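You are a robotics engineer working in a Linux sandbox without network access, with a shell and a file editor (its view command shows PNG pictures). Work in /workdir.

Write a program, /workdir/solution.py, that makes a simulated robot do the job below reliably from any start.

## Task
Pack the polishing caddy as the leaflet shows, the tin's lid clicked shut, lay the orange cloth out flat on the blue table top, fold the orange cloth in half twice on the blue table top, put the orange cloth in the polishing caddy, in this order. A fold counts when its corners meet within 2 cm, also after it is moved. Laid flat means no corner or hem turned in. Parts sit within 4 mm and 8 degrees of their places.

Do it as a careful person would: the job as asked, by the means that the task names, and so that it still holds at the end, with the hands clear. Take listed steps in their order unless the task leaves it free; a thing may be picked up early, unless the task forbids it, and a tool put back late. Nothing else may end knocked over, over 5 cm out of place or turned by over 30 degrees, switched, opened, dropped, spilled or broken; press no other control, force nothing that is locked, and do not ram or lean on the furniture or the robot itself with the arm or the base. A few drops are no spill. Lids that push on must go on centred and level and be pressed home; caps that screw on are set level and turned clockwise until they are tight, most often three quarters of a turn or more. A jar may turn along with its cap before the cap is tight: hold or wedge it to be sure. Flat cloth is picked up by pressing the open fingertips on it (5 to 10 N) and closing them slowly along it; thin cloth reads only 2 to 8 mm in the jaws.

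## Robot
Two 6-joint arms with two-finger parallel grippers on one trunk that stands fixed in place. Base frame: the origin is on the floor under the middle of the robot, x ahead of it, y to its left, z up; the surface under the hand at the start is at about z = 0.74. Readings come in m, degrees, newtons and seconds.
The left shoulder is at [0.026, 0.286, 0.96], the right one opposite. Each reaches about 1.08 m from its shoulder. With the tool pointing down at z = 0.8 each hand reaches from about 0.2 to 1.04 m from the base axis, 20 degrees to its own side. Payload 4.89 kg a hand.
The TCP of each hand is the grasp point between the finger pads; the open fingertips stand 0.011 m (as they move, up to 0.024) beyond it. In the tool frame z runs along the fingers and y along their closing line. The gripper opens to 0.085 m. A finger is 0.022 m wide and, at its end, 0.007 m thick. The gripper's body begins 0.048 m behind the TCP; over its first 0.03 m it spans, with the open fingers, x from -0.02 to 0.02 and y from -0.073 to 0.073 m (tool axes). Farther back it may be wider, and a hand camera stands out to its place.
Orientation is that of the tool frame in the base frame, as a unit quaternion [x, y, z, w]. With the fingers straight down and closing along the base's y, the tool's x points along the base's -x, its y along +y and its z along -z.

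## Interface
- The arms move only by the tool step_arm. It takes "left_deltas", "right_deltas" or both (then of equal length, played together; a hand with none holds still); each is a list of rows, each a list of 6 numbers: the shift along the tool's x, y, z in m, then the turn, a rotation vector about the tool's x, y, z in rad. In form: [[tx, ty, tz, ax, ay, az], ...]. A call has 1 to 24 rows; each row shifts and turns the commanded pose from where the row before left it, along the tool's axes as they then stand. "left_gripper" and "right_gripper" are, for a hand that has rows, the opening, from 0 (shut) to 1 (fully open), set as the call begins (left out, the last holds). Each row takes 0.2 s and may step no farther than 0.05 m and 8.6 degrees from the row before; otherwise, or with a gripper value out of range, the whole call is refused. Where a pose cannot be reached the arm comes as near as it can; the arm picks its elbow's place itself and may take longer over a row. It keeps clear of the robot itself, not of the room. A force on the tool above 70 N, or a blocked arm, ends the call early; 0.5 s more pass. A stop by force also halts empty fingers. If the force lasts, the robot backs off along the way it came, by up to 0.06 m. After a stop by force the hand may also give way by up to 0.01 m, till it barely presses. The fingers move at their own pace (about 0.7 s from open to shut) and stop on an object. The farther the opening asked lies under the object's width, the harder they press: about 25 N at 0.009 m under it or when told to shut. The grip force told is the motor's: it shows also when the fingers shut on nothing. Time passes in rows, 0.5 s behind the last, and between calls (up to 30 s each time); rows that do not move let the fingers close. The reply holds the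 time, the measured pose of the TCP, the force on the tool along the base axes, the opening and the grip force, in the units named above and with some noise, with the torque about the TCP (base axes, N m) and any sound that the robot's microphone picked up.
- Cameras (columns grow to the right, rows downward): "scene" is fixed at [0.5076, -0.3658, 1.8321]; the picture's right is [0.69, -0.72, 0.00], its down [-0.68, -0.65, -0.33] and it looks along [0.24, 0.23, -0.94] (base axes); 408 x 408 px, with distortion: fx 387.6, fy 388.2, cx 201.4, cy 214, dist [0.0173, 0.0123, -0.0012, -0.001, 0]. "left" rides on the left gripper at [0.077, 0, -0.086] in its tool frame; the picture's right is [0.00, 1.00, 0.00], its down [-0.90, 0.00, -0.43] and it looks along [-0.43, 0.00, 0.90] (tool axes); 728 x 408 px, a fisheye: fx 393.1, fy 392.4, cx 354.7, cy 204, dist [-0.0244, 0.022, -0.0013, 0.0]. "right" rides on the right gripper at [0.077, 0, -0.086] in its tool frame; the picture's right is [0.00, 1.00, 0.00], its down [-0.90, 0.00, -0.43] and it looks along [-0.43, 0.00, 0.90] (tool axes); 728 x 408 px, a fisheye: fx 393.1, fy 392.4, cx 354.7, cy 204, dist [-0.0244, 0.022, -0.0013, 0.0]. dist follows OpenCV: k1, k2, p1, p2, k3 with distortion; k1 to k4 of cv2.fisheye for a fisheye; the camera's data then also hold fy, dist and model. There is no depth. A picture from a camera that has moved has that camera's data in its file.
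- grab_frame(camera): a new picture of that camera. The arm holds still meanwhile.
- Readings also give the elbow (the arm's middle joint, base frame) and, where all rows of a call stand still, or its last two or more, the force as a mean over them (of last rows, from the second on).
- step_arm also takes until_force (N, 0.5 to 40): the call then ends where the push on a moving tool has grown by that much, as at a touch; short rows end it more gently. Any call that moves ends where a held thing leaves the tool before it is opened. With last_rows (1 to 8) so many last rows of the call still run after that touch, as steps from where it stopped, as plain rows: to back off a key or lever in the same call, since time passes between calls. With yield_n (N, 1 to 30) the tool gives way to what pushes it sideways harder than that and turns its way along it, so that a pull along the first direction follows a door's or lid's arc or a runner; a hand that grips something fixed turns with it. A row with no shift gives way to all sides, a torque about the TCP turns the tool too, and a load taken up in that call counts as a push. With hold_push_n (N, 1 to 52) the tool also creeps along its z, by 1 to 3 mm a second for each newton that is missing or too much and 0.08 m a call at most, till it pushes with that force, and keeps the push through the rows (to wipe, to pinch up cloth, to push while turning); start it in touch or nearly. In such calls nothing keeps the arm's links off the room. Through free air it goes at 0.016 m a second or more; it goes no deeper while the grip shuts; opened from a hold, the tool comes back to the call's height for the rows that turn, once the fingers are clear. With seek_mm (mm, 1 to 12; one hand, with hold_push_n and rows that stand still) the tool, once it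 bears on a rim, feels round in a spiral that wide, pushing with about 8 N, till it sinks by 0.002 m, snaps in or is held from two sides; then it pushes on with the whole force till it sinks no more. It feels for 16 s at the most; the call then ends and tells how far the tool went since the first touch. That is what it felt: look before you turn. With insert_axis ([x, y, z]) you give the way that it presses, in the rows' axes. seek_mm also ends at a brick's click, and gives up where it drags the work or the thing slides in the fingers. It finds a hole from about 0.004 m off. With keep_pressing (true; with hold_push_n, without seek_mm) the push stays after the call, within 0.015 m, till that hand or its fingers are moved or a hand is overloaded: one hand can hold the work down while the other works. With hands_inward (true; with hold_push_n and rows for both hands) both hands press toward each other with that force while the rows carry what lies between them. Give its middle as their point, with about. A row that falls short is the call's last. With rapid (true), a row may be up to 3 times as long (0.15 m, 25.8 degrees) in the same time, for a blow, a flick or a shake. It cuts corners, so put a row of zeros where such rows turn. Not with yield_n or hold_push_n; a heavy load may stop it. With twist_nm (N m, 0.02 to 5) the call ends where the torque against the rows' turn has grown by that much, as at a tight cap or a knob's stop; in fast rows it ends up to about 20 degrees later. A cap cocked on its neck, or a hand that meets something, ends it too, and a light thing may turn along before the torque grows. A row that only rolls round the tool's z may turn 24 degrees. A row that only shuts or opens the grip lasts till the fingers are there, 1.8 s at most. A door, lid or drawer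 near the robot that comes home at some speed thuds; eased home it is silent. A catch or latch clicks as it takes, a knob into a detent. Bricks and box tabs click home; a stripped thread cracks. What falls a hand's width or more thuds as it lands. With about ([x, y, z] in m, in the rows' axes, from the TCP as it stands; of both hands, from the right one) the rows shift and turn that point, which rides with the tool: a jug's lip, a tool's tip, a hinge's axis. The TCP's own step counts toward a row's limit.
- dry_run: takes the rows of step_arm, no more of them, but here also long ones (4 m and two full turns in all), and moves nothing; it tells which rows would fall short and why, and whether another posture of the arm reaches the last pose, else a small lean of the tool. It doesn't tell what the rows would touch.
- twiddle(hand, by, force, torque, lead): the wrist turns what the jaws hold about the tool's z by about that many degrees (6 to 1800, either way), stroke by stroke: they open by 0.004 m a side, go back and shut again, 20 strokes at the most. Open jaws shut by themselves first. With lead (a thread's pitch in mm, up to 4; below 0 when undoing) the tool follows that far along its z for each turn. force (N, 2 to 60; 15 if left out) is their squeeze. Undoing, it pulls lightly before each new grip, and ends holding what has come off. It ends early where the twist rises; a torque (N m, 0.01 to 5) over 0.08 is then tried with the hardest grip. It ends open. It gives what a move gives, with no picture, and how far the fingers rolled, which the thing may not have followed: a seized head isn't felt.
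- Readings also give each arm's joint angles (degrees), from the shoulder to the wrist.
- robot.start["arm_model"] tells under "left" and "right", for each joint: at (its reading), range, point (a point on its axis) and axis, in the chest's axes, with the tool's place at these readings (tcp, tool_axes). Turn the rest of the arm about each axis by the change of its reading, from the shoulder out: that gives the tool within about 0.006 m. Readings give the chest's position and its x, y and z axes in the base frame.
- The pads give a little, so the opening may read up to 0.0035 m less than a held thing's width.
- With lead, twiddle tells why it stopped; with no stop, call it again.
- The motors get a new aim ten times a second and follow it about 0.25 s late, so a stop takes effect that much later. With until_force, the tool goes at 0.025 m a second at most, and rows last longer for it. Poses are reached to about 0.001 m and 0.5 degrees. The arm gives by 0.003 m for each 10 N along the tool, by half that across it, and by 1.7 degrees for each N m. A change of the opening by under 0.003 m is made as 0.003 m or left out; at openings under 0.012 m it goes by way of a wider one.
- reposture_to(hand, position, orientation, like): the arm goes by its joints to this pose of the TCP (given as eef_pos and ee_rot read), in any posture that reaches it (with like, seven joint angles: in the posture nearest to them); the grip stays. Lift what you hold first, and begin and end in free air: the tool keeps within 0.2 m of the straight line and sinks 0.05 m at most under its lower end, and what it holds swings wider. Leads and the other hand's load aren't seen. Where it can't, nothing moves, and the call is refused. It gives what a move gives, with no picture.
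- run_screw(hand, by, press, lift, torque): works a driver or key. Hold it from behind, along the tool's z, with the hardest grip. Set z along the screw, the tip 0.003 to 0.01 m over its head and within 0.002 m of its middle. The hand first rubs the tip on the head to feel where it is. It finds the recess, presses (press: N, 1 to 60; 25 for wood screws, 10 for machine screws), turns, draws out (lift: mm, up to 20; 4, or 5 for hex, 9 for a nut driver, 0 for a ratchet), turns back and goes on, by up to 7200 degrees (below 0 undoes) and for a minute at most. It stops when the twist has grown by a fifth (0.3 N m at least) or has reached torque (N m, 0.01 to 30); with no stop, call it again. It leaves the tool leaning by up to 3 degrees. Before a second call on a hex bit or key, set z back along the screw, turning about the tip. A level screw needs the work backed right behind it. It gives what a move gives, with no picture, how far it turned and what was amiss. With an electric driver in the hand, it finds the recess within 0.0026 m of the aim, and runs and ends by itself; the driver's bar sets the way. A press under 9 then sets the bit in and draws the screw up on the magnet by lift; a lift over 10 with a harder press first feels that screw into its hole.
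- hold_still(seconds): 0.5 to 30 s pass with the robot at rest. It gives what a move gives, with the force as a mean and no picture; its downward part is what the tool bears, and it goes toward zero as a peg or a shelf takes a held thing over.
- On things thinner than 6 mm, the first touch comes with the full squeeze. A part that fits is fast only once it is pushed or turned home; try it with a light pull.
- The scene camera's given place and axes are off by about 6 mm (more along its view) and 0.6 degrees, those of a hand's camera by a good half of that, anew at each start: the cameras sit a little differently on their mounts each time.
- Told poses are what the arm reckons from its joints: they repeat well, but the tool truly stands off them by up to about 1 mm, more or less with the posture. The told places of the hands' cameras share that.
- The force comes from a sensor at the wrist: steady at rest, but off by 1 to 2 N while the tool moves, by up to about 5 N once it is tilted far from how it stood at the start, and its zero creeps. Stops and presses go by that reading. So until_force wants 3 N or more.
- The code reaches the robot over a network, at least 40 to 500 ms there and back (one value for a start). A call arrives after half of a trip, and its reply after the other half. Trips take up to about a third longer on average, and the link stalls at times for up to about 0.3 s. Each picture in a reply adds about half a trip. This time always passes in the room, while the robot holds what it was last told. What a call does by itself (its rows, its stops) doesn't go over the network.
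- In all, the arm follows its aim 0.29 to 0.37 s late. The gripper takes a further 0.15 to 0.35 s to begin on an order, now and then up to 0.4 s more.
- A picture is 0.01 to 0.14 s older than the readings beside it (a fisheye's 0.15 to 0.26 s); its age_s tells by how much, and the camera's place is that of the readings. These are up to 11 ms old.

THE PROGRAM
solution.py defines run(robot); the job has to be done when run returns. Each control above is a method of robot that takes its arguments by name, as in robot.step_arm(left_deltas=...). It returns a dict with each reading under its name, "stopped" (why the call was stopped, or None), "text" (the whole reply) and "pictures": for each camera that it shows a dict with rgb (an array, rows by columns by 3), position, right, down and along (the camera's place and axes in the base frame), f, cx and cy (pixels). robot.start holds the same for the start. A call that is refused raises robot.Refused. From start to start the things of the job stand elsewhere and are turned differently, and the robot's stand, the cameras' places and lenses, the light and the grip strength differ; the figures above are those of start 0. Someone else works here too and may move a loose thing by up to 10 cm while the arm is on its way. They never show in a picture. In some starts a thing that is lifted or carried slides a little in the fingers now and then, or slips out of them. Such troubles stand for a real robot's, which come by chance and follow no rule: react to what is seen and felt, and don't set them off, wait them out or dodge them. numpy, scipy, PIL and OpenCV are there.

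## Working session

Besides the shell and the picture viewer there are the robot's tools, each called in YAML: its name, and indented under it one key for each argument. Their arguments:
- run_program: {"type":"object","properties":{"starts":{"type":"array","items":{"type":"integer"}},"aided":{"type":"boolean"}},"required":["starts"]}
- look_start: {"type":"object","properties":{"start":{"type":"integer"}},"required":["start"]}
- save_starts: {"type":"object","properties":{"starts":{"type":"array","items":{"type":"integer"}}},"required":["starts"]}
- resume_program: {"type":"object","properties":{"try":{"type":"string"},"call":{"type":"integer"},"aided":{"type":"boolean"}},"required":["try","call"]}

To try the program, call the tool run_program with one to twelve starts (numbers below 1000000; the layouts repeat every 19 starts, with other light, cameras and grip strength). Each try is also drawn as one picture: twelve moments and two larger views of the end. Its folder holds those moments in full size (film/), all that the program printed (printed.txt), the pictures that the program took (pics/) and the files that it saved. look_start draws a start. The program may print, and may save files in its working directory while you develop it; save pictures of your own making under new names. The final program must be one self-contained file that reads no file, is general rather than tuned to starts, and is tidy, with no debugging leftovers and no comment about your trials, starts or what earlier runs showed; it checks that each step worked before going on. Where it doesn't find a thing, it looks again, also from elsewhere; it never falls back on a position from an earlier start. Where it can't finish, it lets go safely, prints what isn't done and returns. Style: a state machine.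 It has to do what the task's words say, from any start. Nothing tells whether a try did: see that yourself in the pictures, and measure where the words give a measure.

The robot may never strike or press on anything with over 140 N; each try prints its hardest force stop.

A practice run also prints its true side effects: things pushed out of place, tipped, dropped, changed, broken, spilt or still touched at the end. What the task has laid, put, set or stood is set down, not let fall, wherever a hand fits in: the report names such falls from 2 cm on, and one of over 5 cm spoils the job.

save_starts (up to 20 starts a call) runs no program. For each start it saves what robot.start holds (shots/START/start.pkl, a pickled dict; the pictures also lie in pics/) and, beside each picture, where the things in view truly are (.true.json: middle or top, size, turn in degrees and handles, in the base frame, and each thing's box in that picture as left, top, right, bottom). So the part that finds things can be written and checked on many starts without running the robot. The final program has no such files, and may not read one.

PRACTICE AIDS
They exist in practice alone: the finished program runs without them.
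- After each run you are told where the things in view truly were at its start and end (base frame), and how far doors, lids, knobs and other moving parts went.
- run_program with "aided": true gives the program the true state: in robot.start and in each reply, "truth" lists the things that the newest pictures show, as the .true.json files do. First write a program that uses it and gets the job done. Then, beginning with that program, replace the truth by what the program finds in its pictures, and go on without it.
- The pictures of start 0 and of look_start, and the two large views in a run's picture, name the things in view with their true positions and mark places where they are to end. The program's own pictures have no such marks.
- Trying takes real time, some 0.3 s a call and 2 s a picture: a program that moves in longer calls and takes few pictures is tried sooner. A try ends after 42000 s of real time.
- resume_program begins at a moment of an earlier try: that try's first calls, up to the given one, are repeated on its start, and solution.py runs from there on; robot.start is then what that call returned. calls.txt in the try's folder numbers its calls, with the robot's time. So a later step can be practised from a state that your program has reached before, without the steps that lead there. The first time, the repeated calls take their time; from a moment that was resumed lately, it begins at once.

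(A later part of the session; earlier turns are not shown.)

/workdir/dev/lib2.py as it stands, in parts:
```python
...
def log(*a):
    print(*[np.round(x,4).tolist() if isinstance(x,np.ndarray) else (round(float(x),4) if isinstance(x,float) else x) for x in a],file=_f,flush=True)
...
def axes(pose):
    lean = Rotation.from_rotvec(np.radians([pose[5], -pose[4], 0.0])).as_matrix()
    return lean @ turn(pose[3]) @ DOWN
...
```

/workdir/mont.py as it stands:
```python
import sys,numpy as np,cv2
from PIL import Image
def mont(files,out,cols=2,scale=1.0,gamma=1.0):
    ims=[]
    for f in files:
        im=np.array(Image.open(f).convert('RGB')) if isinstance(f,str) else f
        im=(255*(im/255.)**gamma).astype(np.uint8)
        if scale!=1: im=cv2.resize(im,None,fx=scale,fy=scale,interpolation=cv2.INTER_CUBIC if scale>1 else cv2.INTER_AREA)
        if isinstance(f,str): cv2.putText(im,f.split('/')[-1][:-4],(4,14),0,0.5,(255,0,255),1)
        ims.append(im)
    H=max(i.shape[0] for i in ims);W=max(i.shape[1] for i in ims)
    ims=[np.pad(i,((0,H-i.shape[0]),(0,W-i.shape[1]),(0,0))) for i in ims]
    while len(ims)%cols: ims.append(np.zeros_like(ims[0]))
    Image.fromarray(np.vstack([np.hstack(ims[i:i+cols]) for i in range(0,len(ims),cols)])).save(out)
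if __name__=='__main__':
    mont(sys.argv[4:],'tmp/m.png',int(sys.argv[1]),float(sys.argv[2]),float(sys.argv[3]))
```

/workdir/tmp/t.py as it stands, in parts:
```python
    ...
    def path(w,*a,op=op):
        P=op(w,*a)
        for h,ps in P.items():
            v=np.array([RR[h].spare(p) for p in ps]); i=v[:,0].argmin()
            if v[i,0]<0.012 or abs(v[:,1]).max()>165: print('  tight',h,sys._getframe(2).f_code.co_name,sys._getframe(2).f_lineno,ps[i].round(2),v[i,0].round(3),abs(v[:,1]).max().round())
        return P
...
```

```bash
cd /workdir; ls runs/015_start35/*.png; python3 mont.py 3 0.75 0.8 runs/015_start35/p0[1-9]*.png runs/015_start35/p1*.png
```

```text
runs/015_start35/film.png
runs/015_start35/p00_fold1_l.png
runs/015_start35/p01_slid_l.png
runs/015_start35/p02_pre2_r.png
runs/015_start35/p03_shut2_r.png
runs/015_start35/p04_shut2_l.png
runs/015_start35/p05_over2_r.png
runs/015_start35/p06_fold2_l.png
runs/015_start35/p07_twisted_l.png
runs/015_start35/p08_shut3_r.png
runs/015_start35/p09_up3_l.png
runs/015_start35/p10_precarry_s.png
runs/015_start35/p11_end_r.png
```

View /workdir/tmp/m.png

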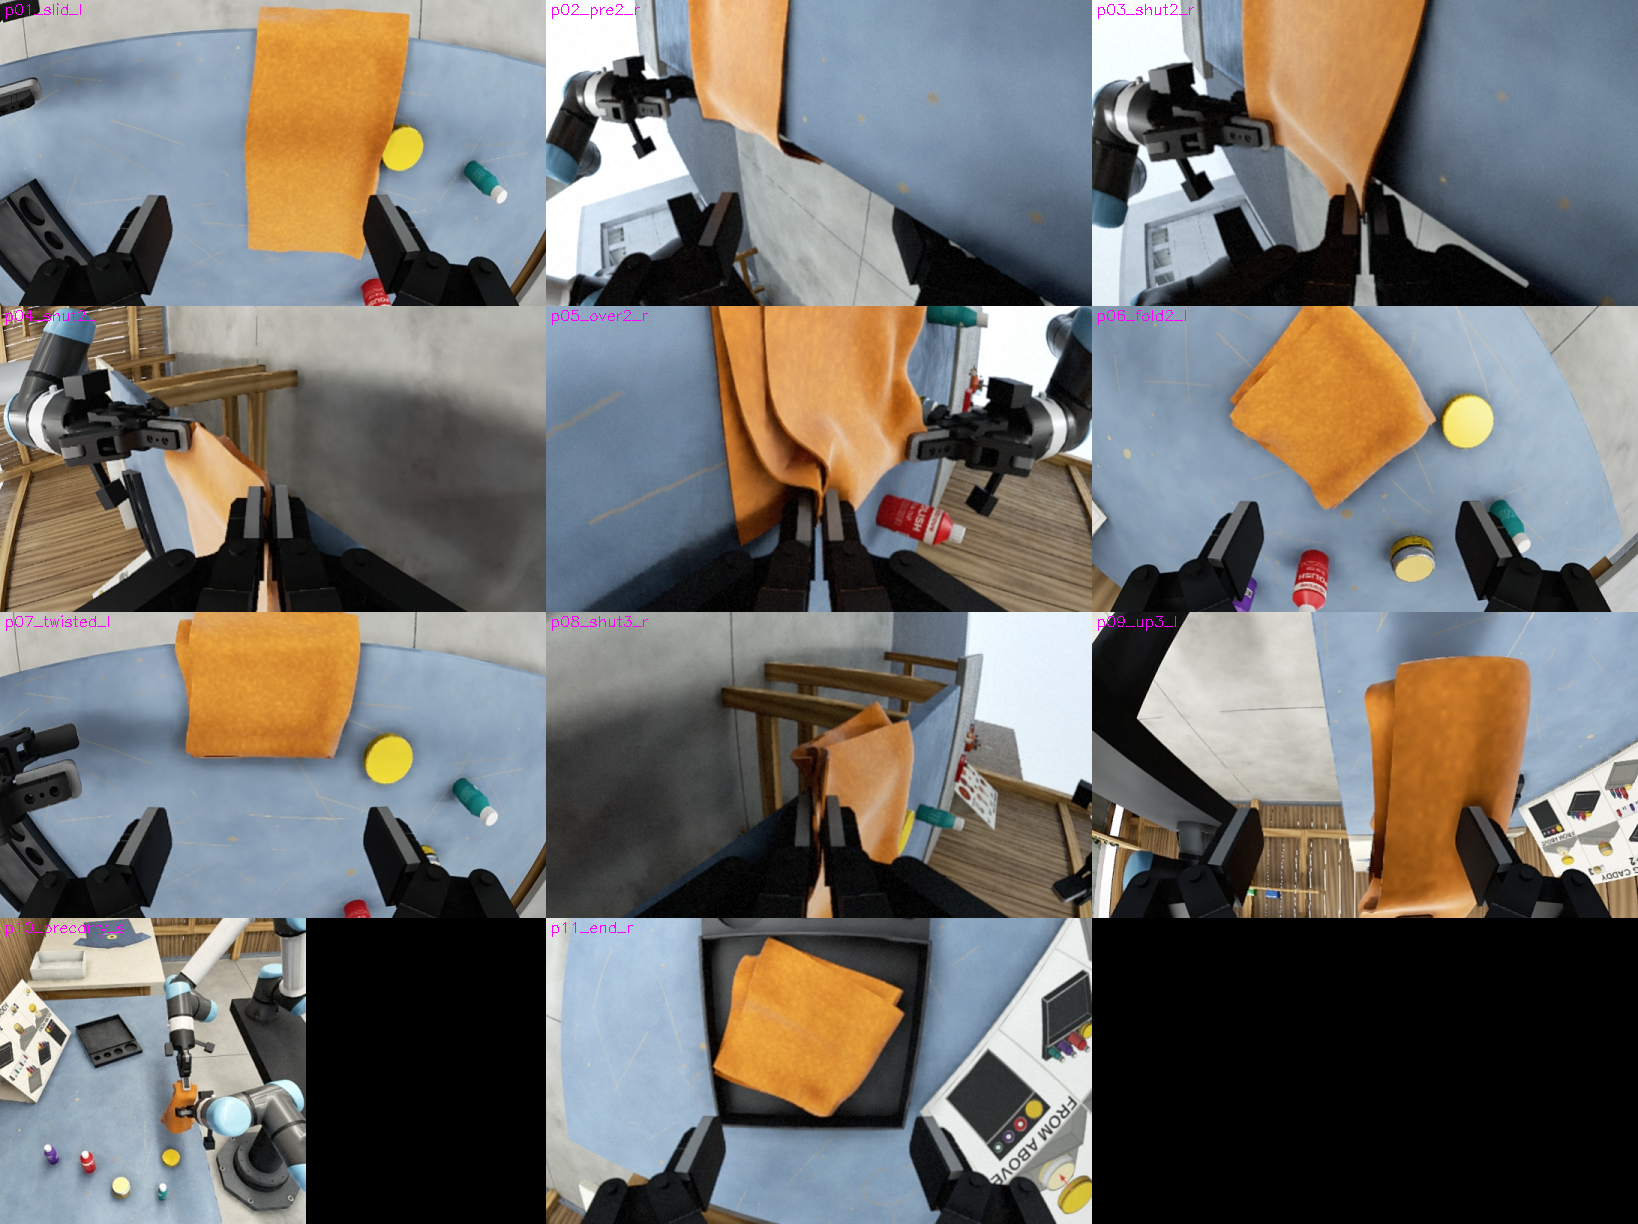

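```bash
cd /workdir; cat > an4.py <<'EOF'
import sys,glob,re,ast,numpy as np
for f in sorted(glob.glob(f'runs/{sys.argv[1]}_start*/log.txt'),key=lambda f:int(re.search(r'start(\d+)',f)[1])):
    s=re.search(r'start(\d+)',f)[1]
    if sys.argv[2]!='all' and s not in sys.argv[2].split(','): continue
    L=open(f).read().split('\n'); print('#',s,L[0].replace(' ',''))
    for l in L:
        m=re.match(r'(\w+) own (\[\[.*?\]\]) open (\S+) top (\S+) out (\[\[.*?\]\]) gap (\d+)',l)
        if m and m[1] in sys.argv[3:]:
            C=np.array(ast.literal_eval(m[2]))*1000-[0,0,740]; O=np.array(ast.literal_eval(m[5]))*1000
            print('  %-8s'%m[1],' '.join('%d,%d,%d'%tuple(np.round(c)) for c in C),'| out',' '.join('%d,%d'%tuple(np.round(o)) for o in O),'h',round(float(m[4])*1000-740),'gap',m[6])
EOF
python3 an4.py 015 54,130,168,187,225 fold1 slid shut2 mid2 over2 open2 out2 fold2 twisted shut3
```

```text
# 54 2((4,0.042,55,0.016,0.11,0.019,0),(4,0.044,0.028,30,40,0.025))
  fold1    509,12,4 506,13,7 824,7,2 825,18,1 | out 514,166 506,13 824,7 832,165 h 16 gap 319
  slid     440,81,-23 438,81,-23 744,64,2 744,75,1 | out 438,81 744,64 758,221 438,233 h 17 gap 307
  shut2    440,99,-1 439,100,-1 742,64,2 744,74,1 | out 427,97 742,64 757,221 439,230 h 17 gap 306
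  mid2     591,100,124 592,101,124 744,64,2 746,75,1 | out 584,62 744,64 756,221 575,225 h 136 gap 199
  over2    738,91,36 738,91,36 745,64,2 747,75,1 | out 613,219 605,60 745,64 755,221 h 50 gap 43
  open2    735,87,36 752,82,14 745,64,2 746,75,1 | out 612,219 604,60 745,64 755,220 h 37 gap 42
  out2     745,71,13 752,82,14 745,64,3 747,75,1 | out 612,219 604,60 745,64 755,220 h 36 gap 22
  fold2    745,71,13 752,82,14 745,64,3 747,75,1 | out 612,219 604,60 745,64 755,220 h 36 gap 22
  twisted  430,48,-4 446,37,11 432,37,-8 442,37,-5 | out 409,182 432,37 587,49 566,193 h 28 gap 24
  shut3    429,54,15 449,47,21 431,47,18 441,48,16 | out 409,177 431,47 587,47 564,192 h 28 gap 22
# 130 6((4,0.038,55,0.022,0.11,0.016,0),(10,0.04,0.022,15,45,0.025))
  fold1    507,11,1 506,11,3 826,8,3 822,17,1 | out 514,165 507,11 826,8 831,167 h 16 gap 320
  slid     437,80,-17 436,80,-16 748,64,3 745,72,1 | out 436,80 748,64 761,222 441,233 h 18 gap 312
  shut2    434,98,3 428,86,11 745,64,4 743,72,2 | out 428,86 745,64 757,222 439,227 h 18 gap 317
  mid2     591,102,131 592,92,141 746,64,3 745,73,2 | out 574,224 584,62 746,64 757,222 h 141 gap 208
  over2    751,87,20 751,75,28 747,64,4 745,73,2 | out 614,216 605,61 747,64 756,222 h 43 gap 28
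  open2    758,78,22 756,73,24 747,64,4 745,73,2 | out 614,216 605,61 756,73 756,222 h 41 gap 25
  out2     752,71,6 752,67,5 747,64,3 745,73,1 | out 614,216 605,61 752,67 756,222 h 34 gap 10
  fold2    752,71,6 752,67,5 747,64,3 745,73,1 | out 614,216 605,61 752,67 756,222 h 34 gap 10
  twisted  439,47,-4 441,38,-5 431,65,-7 439,67,-6 | out 422,203 441,38 588,62 572,202 h 36 gap 29
  shut3    434,52,23 438,49,22 429,69,8 438,72,6 | out 422,202 434,52 585,55 571,200 h 36 gap 28
# 168 8((4,0.042,55,0.022,0.09,0.019,0.005),(7,0.044,0.018,40,40,0.02))
  fold1    508,13,2 508,12,7 827,9,3 825,17,1 | out 515,164 508,12 827,9 832,169 h 16 gap 319
  slid     440,85,-26 438,84,-25 740,67,3 739,75,1 | out 434,234 438,84 740,67 753,227 h 18 gap 303
  shut2    440,107,-2 439,108,-2 718,56,3 717,64,1 | out 426,107 718,56 741,214 435,233 h 22 gap 283
  mid2     590,104,103 590,106,103 718,56,3 717,64,1 | out 549,69 718,56 741,214 563,231 h 121 gap 169
  over2    741,94,21 742,94,21 718,56,3 717,64,1 | out 593,64 718,56 746,221 616,224 h 46 gap 48
  open2    757,89,21 756,90,32 718,56,3 717,64,1 | out 593,64 760,89 750,217 616,224 h 46 gap 58
  out2     760,85,3 757,80,12 718,56,3 717,64,1 | out 616,224 593,64 764,87 761,225 h 41 gap 51
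  fold2    760,85,3 757,80,12 718,56,3 717,64,1 | out 616,224 593,64 764,87 761,225 h 41 gap 51
  twisted  447,45,-10 436,44,-9 431,83,-38 438,85,-34 | out 402,198 436,44 580,68 554,212 h 42 gap 49
  shut3    445,69,12 437,66,7 426,83,-33 433,85,-31 | out 402,199 438,60 580,67 554,212 h 42 gap 50
# 187 9((4,0.042,60,0.016,0.09,0.022,0),(4,0.044,0.022,15,30,0.02))
  fold1    508,14,1 509,12,6 829,7,2 825,19,1 | out 516,164 509,12 829,7 833,164 h 16 gap 321
  slid     440,86,-28 437,84,-26 740,65,2 737,76,1 | out 437,84 740,65 754,222 434,234 h 17 gap 304
  shut2    432,102,-1 438,102,1 740,65,2 737,77,1 | out 436,88 740,65 754,222 435,236 h 17 gap 310
  mid2     585,105,110 587,101,106 741,65,2 738,77,1 | out 549,86 741,65 754,221 565,229 h 119 gap 193
  over2    741,93,22 737,88,22 744,65,1 740,77,1 | out 600,225 603,61 744,65 753,221 h 48 gap 35
  open2    749,89,30 746,89,26 744,65,2 740,77,1 | out 599,224 603,61 744,65 753,221 h 48 gap 37
  out2     755,81,15 755,84,13 744,65,2 740,77,1 | out 600,224 603,61 744,65 751,228 h 29 gap 24
  fold2    755,81,15 755,84,13 744,65,2 740,77,1 | out 600,224 603,61 744,65 751,228 h 29 gap 24
  twisted  448,30,4 454,21,11 435,32,-6 445,37,-3 | out 414,171 443,24 589,45 571,199 h 28 gap 27
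  shut3    445,34,18 456,32,19 433,38,12 445,43,8 | out 415,163 442,31 589,43 568,197 h 28 gap 24
# 225 11((4,0.042,45,0.022,0.11,0.015,0),(4,0.044,0.022,40,40,0.025))
  fold1    510,11,4 508,13,5 824,8,18 823,20,10 | out 517,167 510,11 824,8 833,166 h 18 gap 316
  slid     439,78,-23 438,80,-22 743,66,18 743,78,10 | out 439,78 743,66 758,222 443,234 h 18 gap 307
  shut2    434,101,-1 425,92,8 726,63,15 725,74,3 | out 425,92 726,63 739,221 440,220 h 29 gap 302
  mid2     590,109,127 590,103,140 727,63,13 726,74,2 | out 565,223 574,60 727,63 739,220 h 140 gap 195
  over2    750,93,17 752,83,25 729,62,12 727,73,1 | out 599,218 597,58 752,83 739,220 h 34 gap 37
  open2    749,87,25 753,77,27 729,62,10 728,72,1 | out 598,218 595,58 753,77 739,220 h 32 gap 36
  out2     751,79,5 760,75,1 729,61,3 729,71,1 | out 598,218 595,58 760,75 743,222 h 27 gap 34
  fold2    751,79,5 760,75,1 729,61,3 729,71,1 | out 598,218 595,58 760,75 743,222 h 27 gap 34
  twisted  446,31,0 452,16,-1 436,43,-9 447,47,-12 | out 418,180 452,16 589,65 559,209 h 27 gap 33
  shut3    443,36,19 451,27,25 433,48,8 445,55,4 | out 421,175 451,27 590,63 555,206 h 27 gap 35
```

```bash
cd /workdir; python3 mont.py 3 0.75 0.8 runs/015_start{54,130,168,187,225}/p0{3,5,6}*.png
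```

```text
(no output)
```

View /workdir/tmp/m.png

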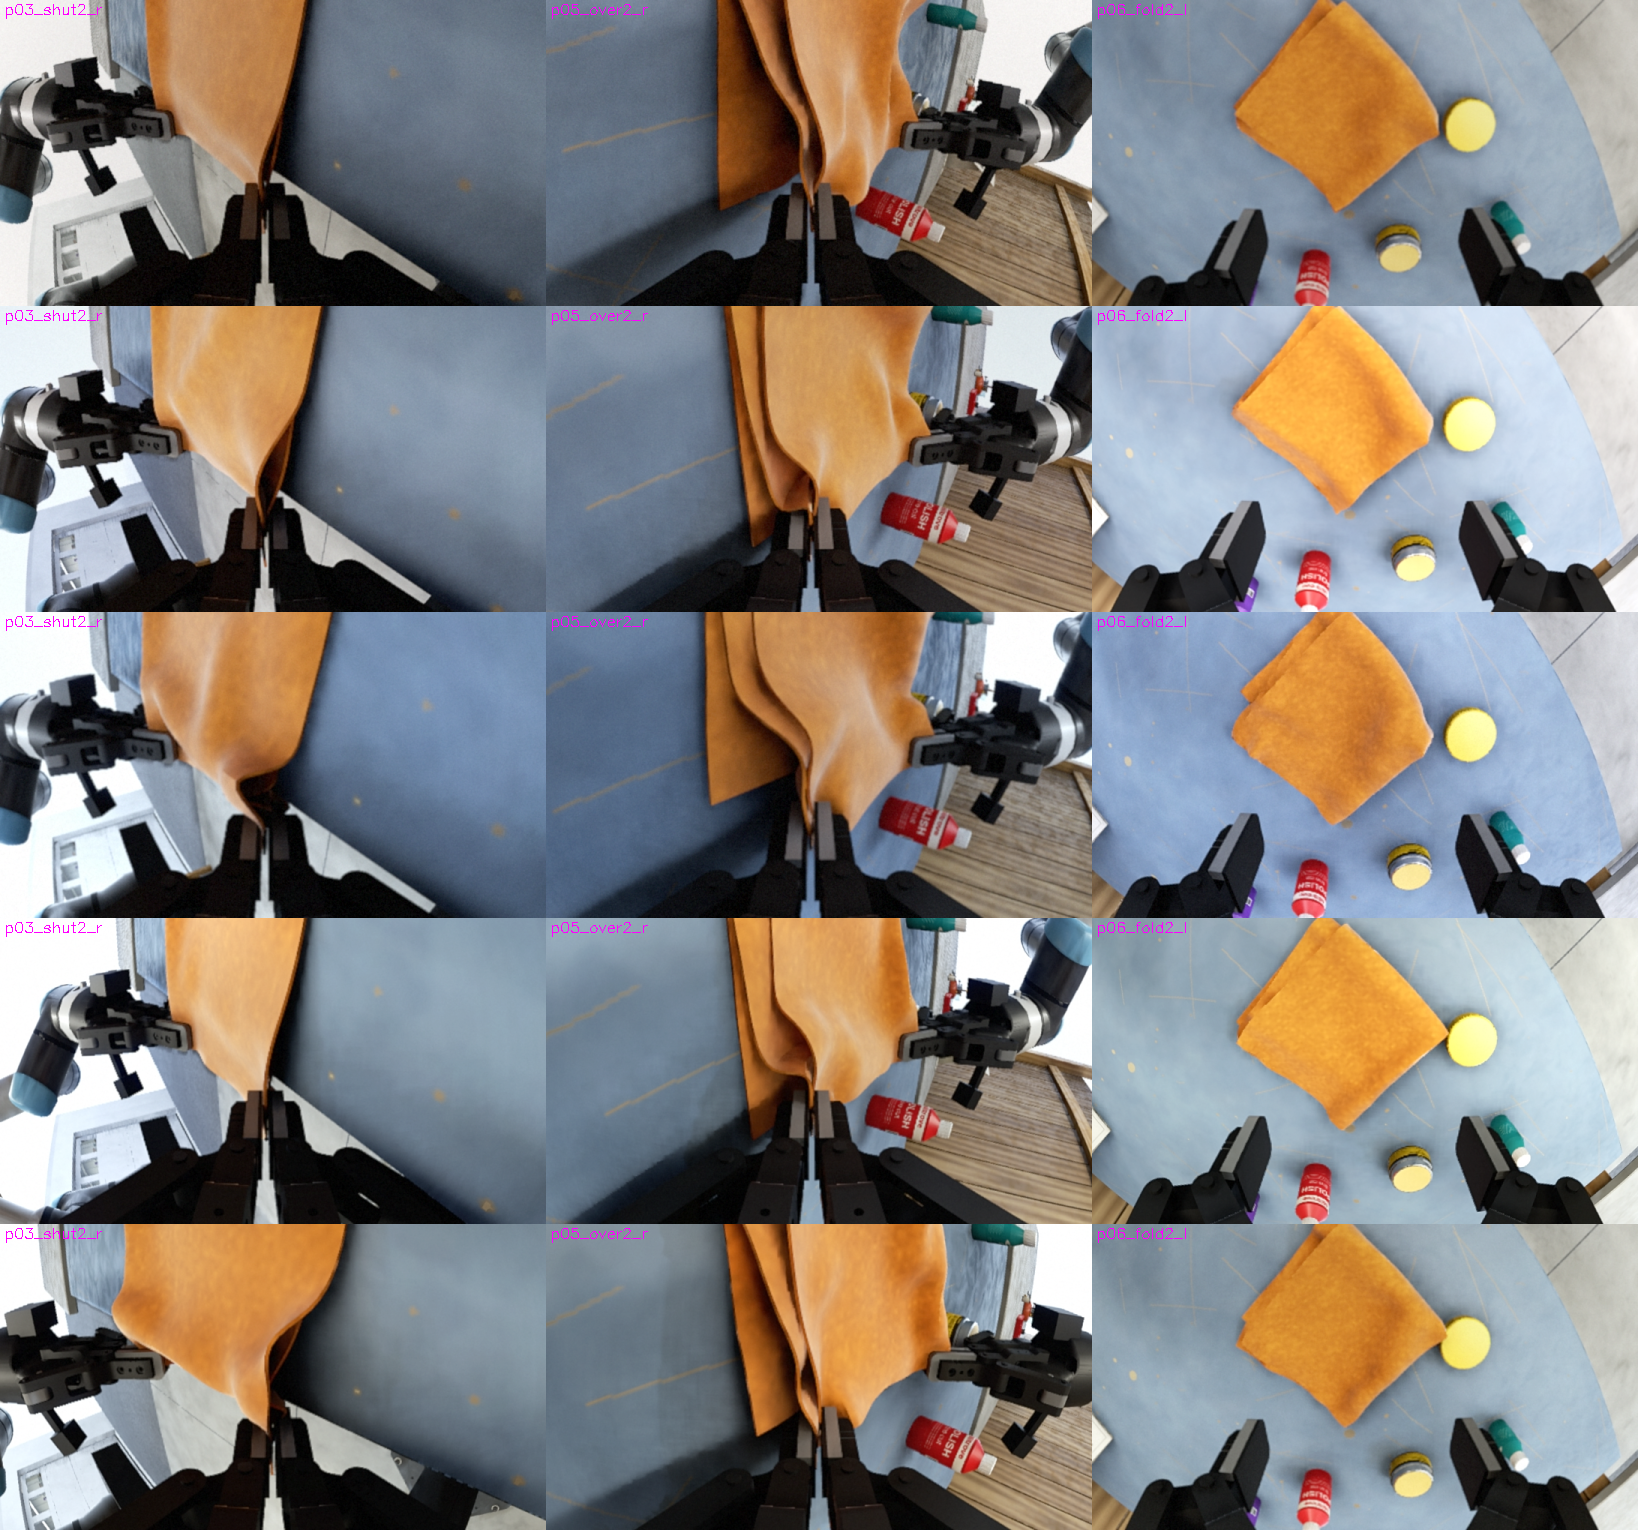

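```bash
cd /workdir
ls runs/003_start0 runs/003_start0/pics | head -60; ls runs/004_start3 runs/002_start1 | head -40
```

```text
runs/003_start0:
calls.txt
film
film.png
pics
printed.txt
shot_000_right_a.pkl
shot_001_right_w.pkl
shot_002_right_w.pkl
shot_003_right_w.pkl
shot_004_right_w.pkl
shot_005_right_w.pkl
shot_006_right_leaf.pkl
shot_007_scene_.pkl
shot_008_left_tin.pkl
shot_009_left_lid.pkl
shot_010_left_cloth.pkl
shot_011_left_other.pkl
solution.py

runs/003_start0/pics:
000_left.json
000_left.png
000_right.json
000_right.png
000_scene.json
000_scene.png
002_right.json
002_right.png
004_right.json
004_right.png
006_right.json
006_right.png
009_right.json
009_right.png
012_right.json
012_right.png
014_right.json
014_right.png
018_right.json
018_right.png
019_scene.json
019_scene.png
022_left.json
022_left.png
025_left.json
025_left.png
027_left.json
027_left.png
029_left.json
029_left.png
runs/002_start1:
pics

runs/004_start3:
calls.txt
film
film.png
pics
printed.txt
solution.py
```

```bash
cd /workdir; P=runs/003_start0/pics; python3 mont.py 2 1.1 0.6 $P/002_right.png $P/004_right.png $P/009_right.png $P/018_right.png $P/022_left.png $P/025_left.png
```

```text
(no output)
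```

View /workdir/tmp/m.png

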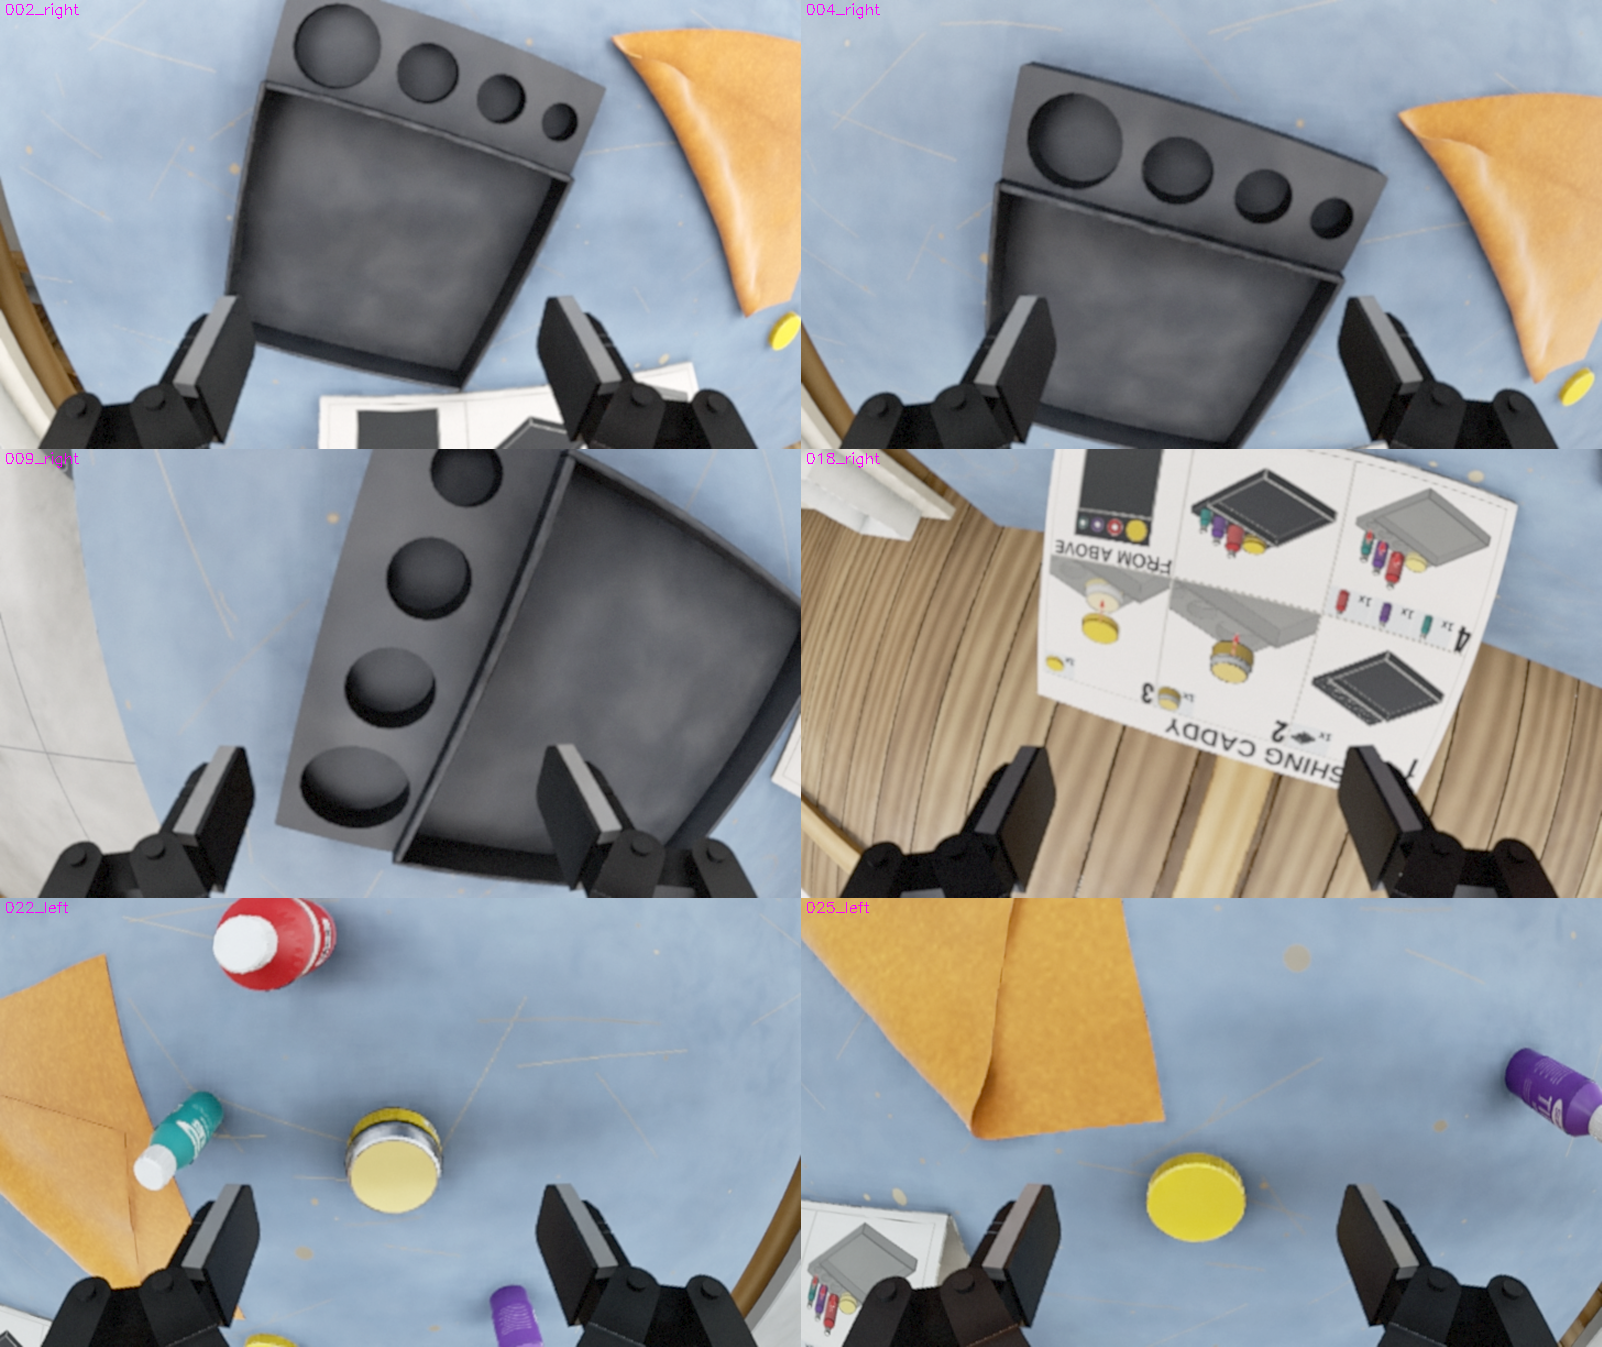

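look_start:
  start: 2

```text
clock: 0.0
left_eef_pos: [0.3891, 0.6144, 1.0057]
left_ee_rot: [0.0, 1.0, 0.0, 0.0]
left_ft_force: [0.0, 0.0, 0.0]
left_ft_torque: [0.0, 0.0, 0.0]
left_width: 0.0853
left_finger_force: 0.2
left_joint angles: [-51.1, -15.7, 0.0, 123.7, 108.1, 90.0, -51.1]
left_elbow: [-0.0072, 0.326, 1.369]
right_eef_pos: [0.6954, -0.3005, 1.0186]
right_ee_rot: [0.0, 1.0, 0.0, 0.0]
right_ft_force: [0.0, 0.0, 0.0]
right_ft_torque: [0.0, 0.0, 0.0]
right_width: 0.0853
right_finger_force: 0.0
right_joint angles: [-1.3, 21.0, 0.0, 83.2, 104.2, 90.0, -1.4]
right_elbow: [0.213, -0.4171, 1.3569]
chest position: [0.0001, -0.0, 0.9601]
chest axes: [[1.0, 0.0004, 0.0], [-0.0004, 1.0, 0.0], [0.0, 0.0, 1.0]]
pictures: runs/016_start2/pics/000_scene.png, runs/016_start2/pics/000_right.png, runs/016_start2/pics/000_left.png
```

```bash
cd /workdir; P=runs/016_start2/pics; python3 mont.py 2 1.2 0.7 $P/000_right.png $P/000_scene.png; ls $P; cat $P/000_right.json | head -50
```

```text
000_left.json
000_left.png
000_right.json
000_right.png
000_scene.json
000_scene.png
{"position": [0.6185, -0.3008, 1.1052], "right": [-0.0011, 1.0, -0.0004], "down": [0.9031, 0.0012, 0.4294], "along": [0.4294, 0.0001, -0.9031], "f": 393.1, "cx": 354.7, "cy": 204.0, "fy": 392.4, "dist": [-0.0244, 0.022, -0.0013, 0.0], "model": "fisheye", "age_s": 0.23}
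```

View /workdir/tmp/m.png

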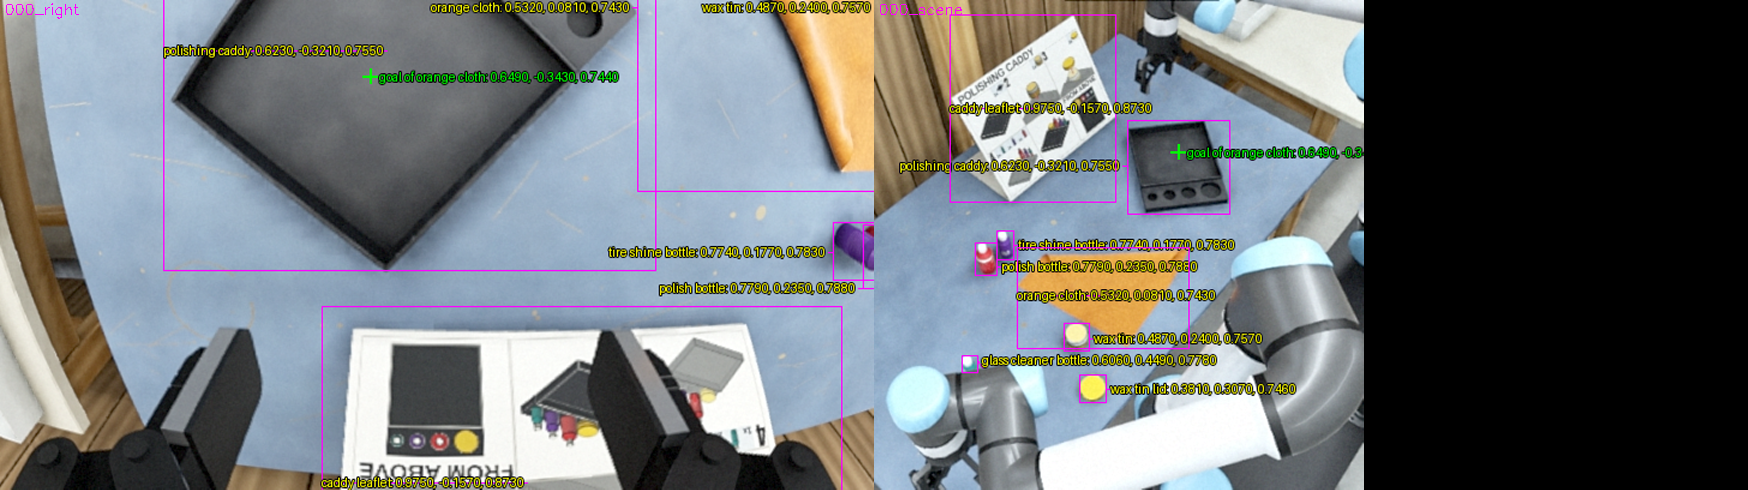

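```bash
cd /workdir; cat > dev/cam.py <<'EOF'
import numpy as np, cv2
from scipy.spatial.transform import Rotation
class View:
    """A picture with its camera: maps between the base frame and pixels."""
    def __init__(self, picture, mount=np.zeros(6)):
        self.picture, self.rgb = picture, np.asarray(picture["rgb"])
        told = np.column_stack([picture[k] for k in ("right", "down", "along")])
        told = Rotation.from_matrix(told).as_matrix()
        self.origin = np.array(picture["position"]) + told @ mount[:3]
        self.axes = told @ Rotation.from_rotvec(mount[3:]).as_matrix()
        self.focal = np.array([picture["f"], picture.get("fy", picture["f"])])
        self.centre = np.array([picture["cx"], picture["cy"]])
        self.dist = np.array(picture.get("dist", np.zeros(4)), float)
        self.fisheye = picture.get("model") == "fisheye"
    def bend(self, angle):
        return angle * np.polyval([*self.dist[3::-1], 1.0], angle ** 2)
    def pixels(self, points):
        p = (np.asarray(points, float) - self.origin) @ self.axes
        r = np.hypot(p[..., 0], p[..., 1]) + 1e-12
        if self.fisheye:
            return self.centre + self.focal * p[..., :2] * (self.bend(np.minimum(np.arctan2(r, p[..., 2]), 1.5)) / r)[..., None]
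        k1, k2, p1, p2, k3 = self.dist
        x, y = np.moveaxis(np.clip(p[..., :2] / np.maximum(p[..., 2:], 1e-6), -1.5, 1.5), -1, 0)
        s = x * x + y * y; g = 1 + s * (k1 + s * (k2 + s * k3))
        return self.centre + self.focal * np.stack([x * g + 2 * p1 * x * y + p2 * (s + 2 * x * x), y * g + p1 * (s + 2 * y * y) + 2 * p2 * x * y], -1)
    def rays(self, pixels):
        q = (np.asarray(pixels, float) - self.centre) / self.focal
        r = np.hypot(q[..., 0], q[..., 1]) + 1e-12
        angle = r.copy()
        for _ in range(8):
            angle = angle + r - self.bend(angle)
        return np.concatenate([q * (np.sin(angle) / r)[..., None], np.cos(angle)[..., None]], -1) @ self.axes.T
    def on_plane(self, pixels, z):
        d = self.rays(pixels)
        return self.origin + d * ((z - self.origin[2]) / np.minimum(d[..., 2], -1e-6))[..., None]
    def sample(self, image, points, outside=0):
        p = self.pixels(points).astype(np.float32)
        return cv2.remap(image, p[..., 0], p[..., 1], cv2.INTER_LINEAR, borderValue=outside)
EOF
cat > tmp/g.py <<'EOF'
import pickle,glob,sys
exec(open('/workdir/dev/cam.py').read())
sys.path.insert(0,'/workdir'); from mont import mont
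def turn(a): return Rotation.from_euler("z", a, degrees=True).as_matrix()
out=[]
for f in sorted(glob.glob('/workdir/runs/003_start0/shot_00[0-5]*')):
    d=pickle.load(open(f,'rb')); 
    if 'pictures' in d: d=d['pictures']['right']
    if not out: print(d.keys())
    v=View(d); print(v.origin.round(3),v.axes[:,2].round(2))
    x,y=np.meshgrid(np.arange(-.125,.125,.0005),np.arange(.155,.04,-.0005))
    for z in (0.76,0.77):
        P=np.stack([x,y,x*0+z],-1)@turn(73).T+[0.774,-0.425,0]
        out.append(v.sample(v.rgb,P))
mont(out,'/workdir/tmp/m.png',2,1,0.5)
EOF
python3 tmp/g.py
```

```text
dict_keys(['position', 'right', 'down', 'along', 'f', 'cx', 'cy', 'fy', 'dist', 'model', 'age_s', 'rgb'])
[ 0.647 -0.426  1.036] [ 0.43 -0.   -0.9 ]
[ 0.597 -0.394  0.986] [ 0.43 -0.   -0.9 ]
[ 0.597 -0.394  0.926] [ 0.43 -0.   -0.9 ]
[ 0.674 -0.317  0.926] [-0.   -0.43 -0.9 ]
[ 0.674 -0.471  0.926] [ 0.    0.43 -0.9 ]
[ 0.651 -0.468  0.896] [ 0.13  0.41 -0.9 ]
```

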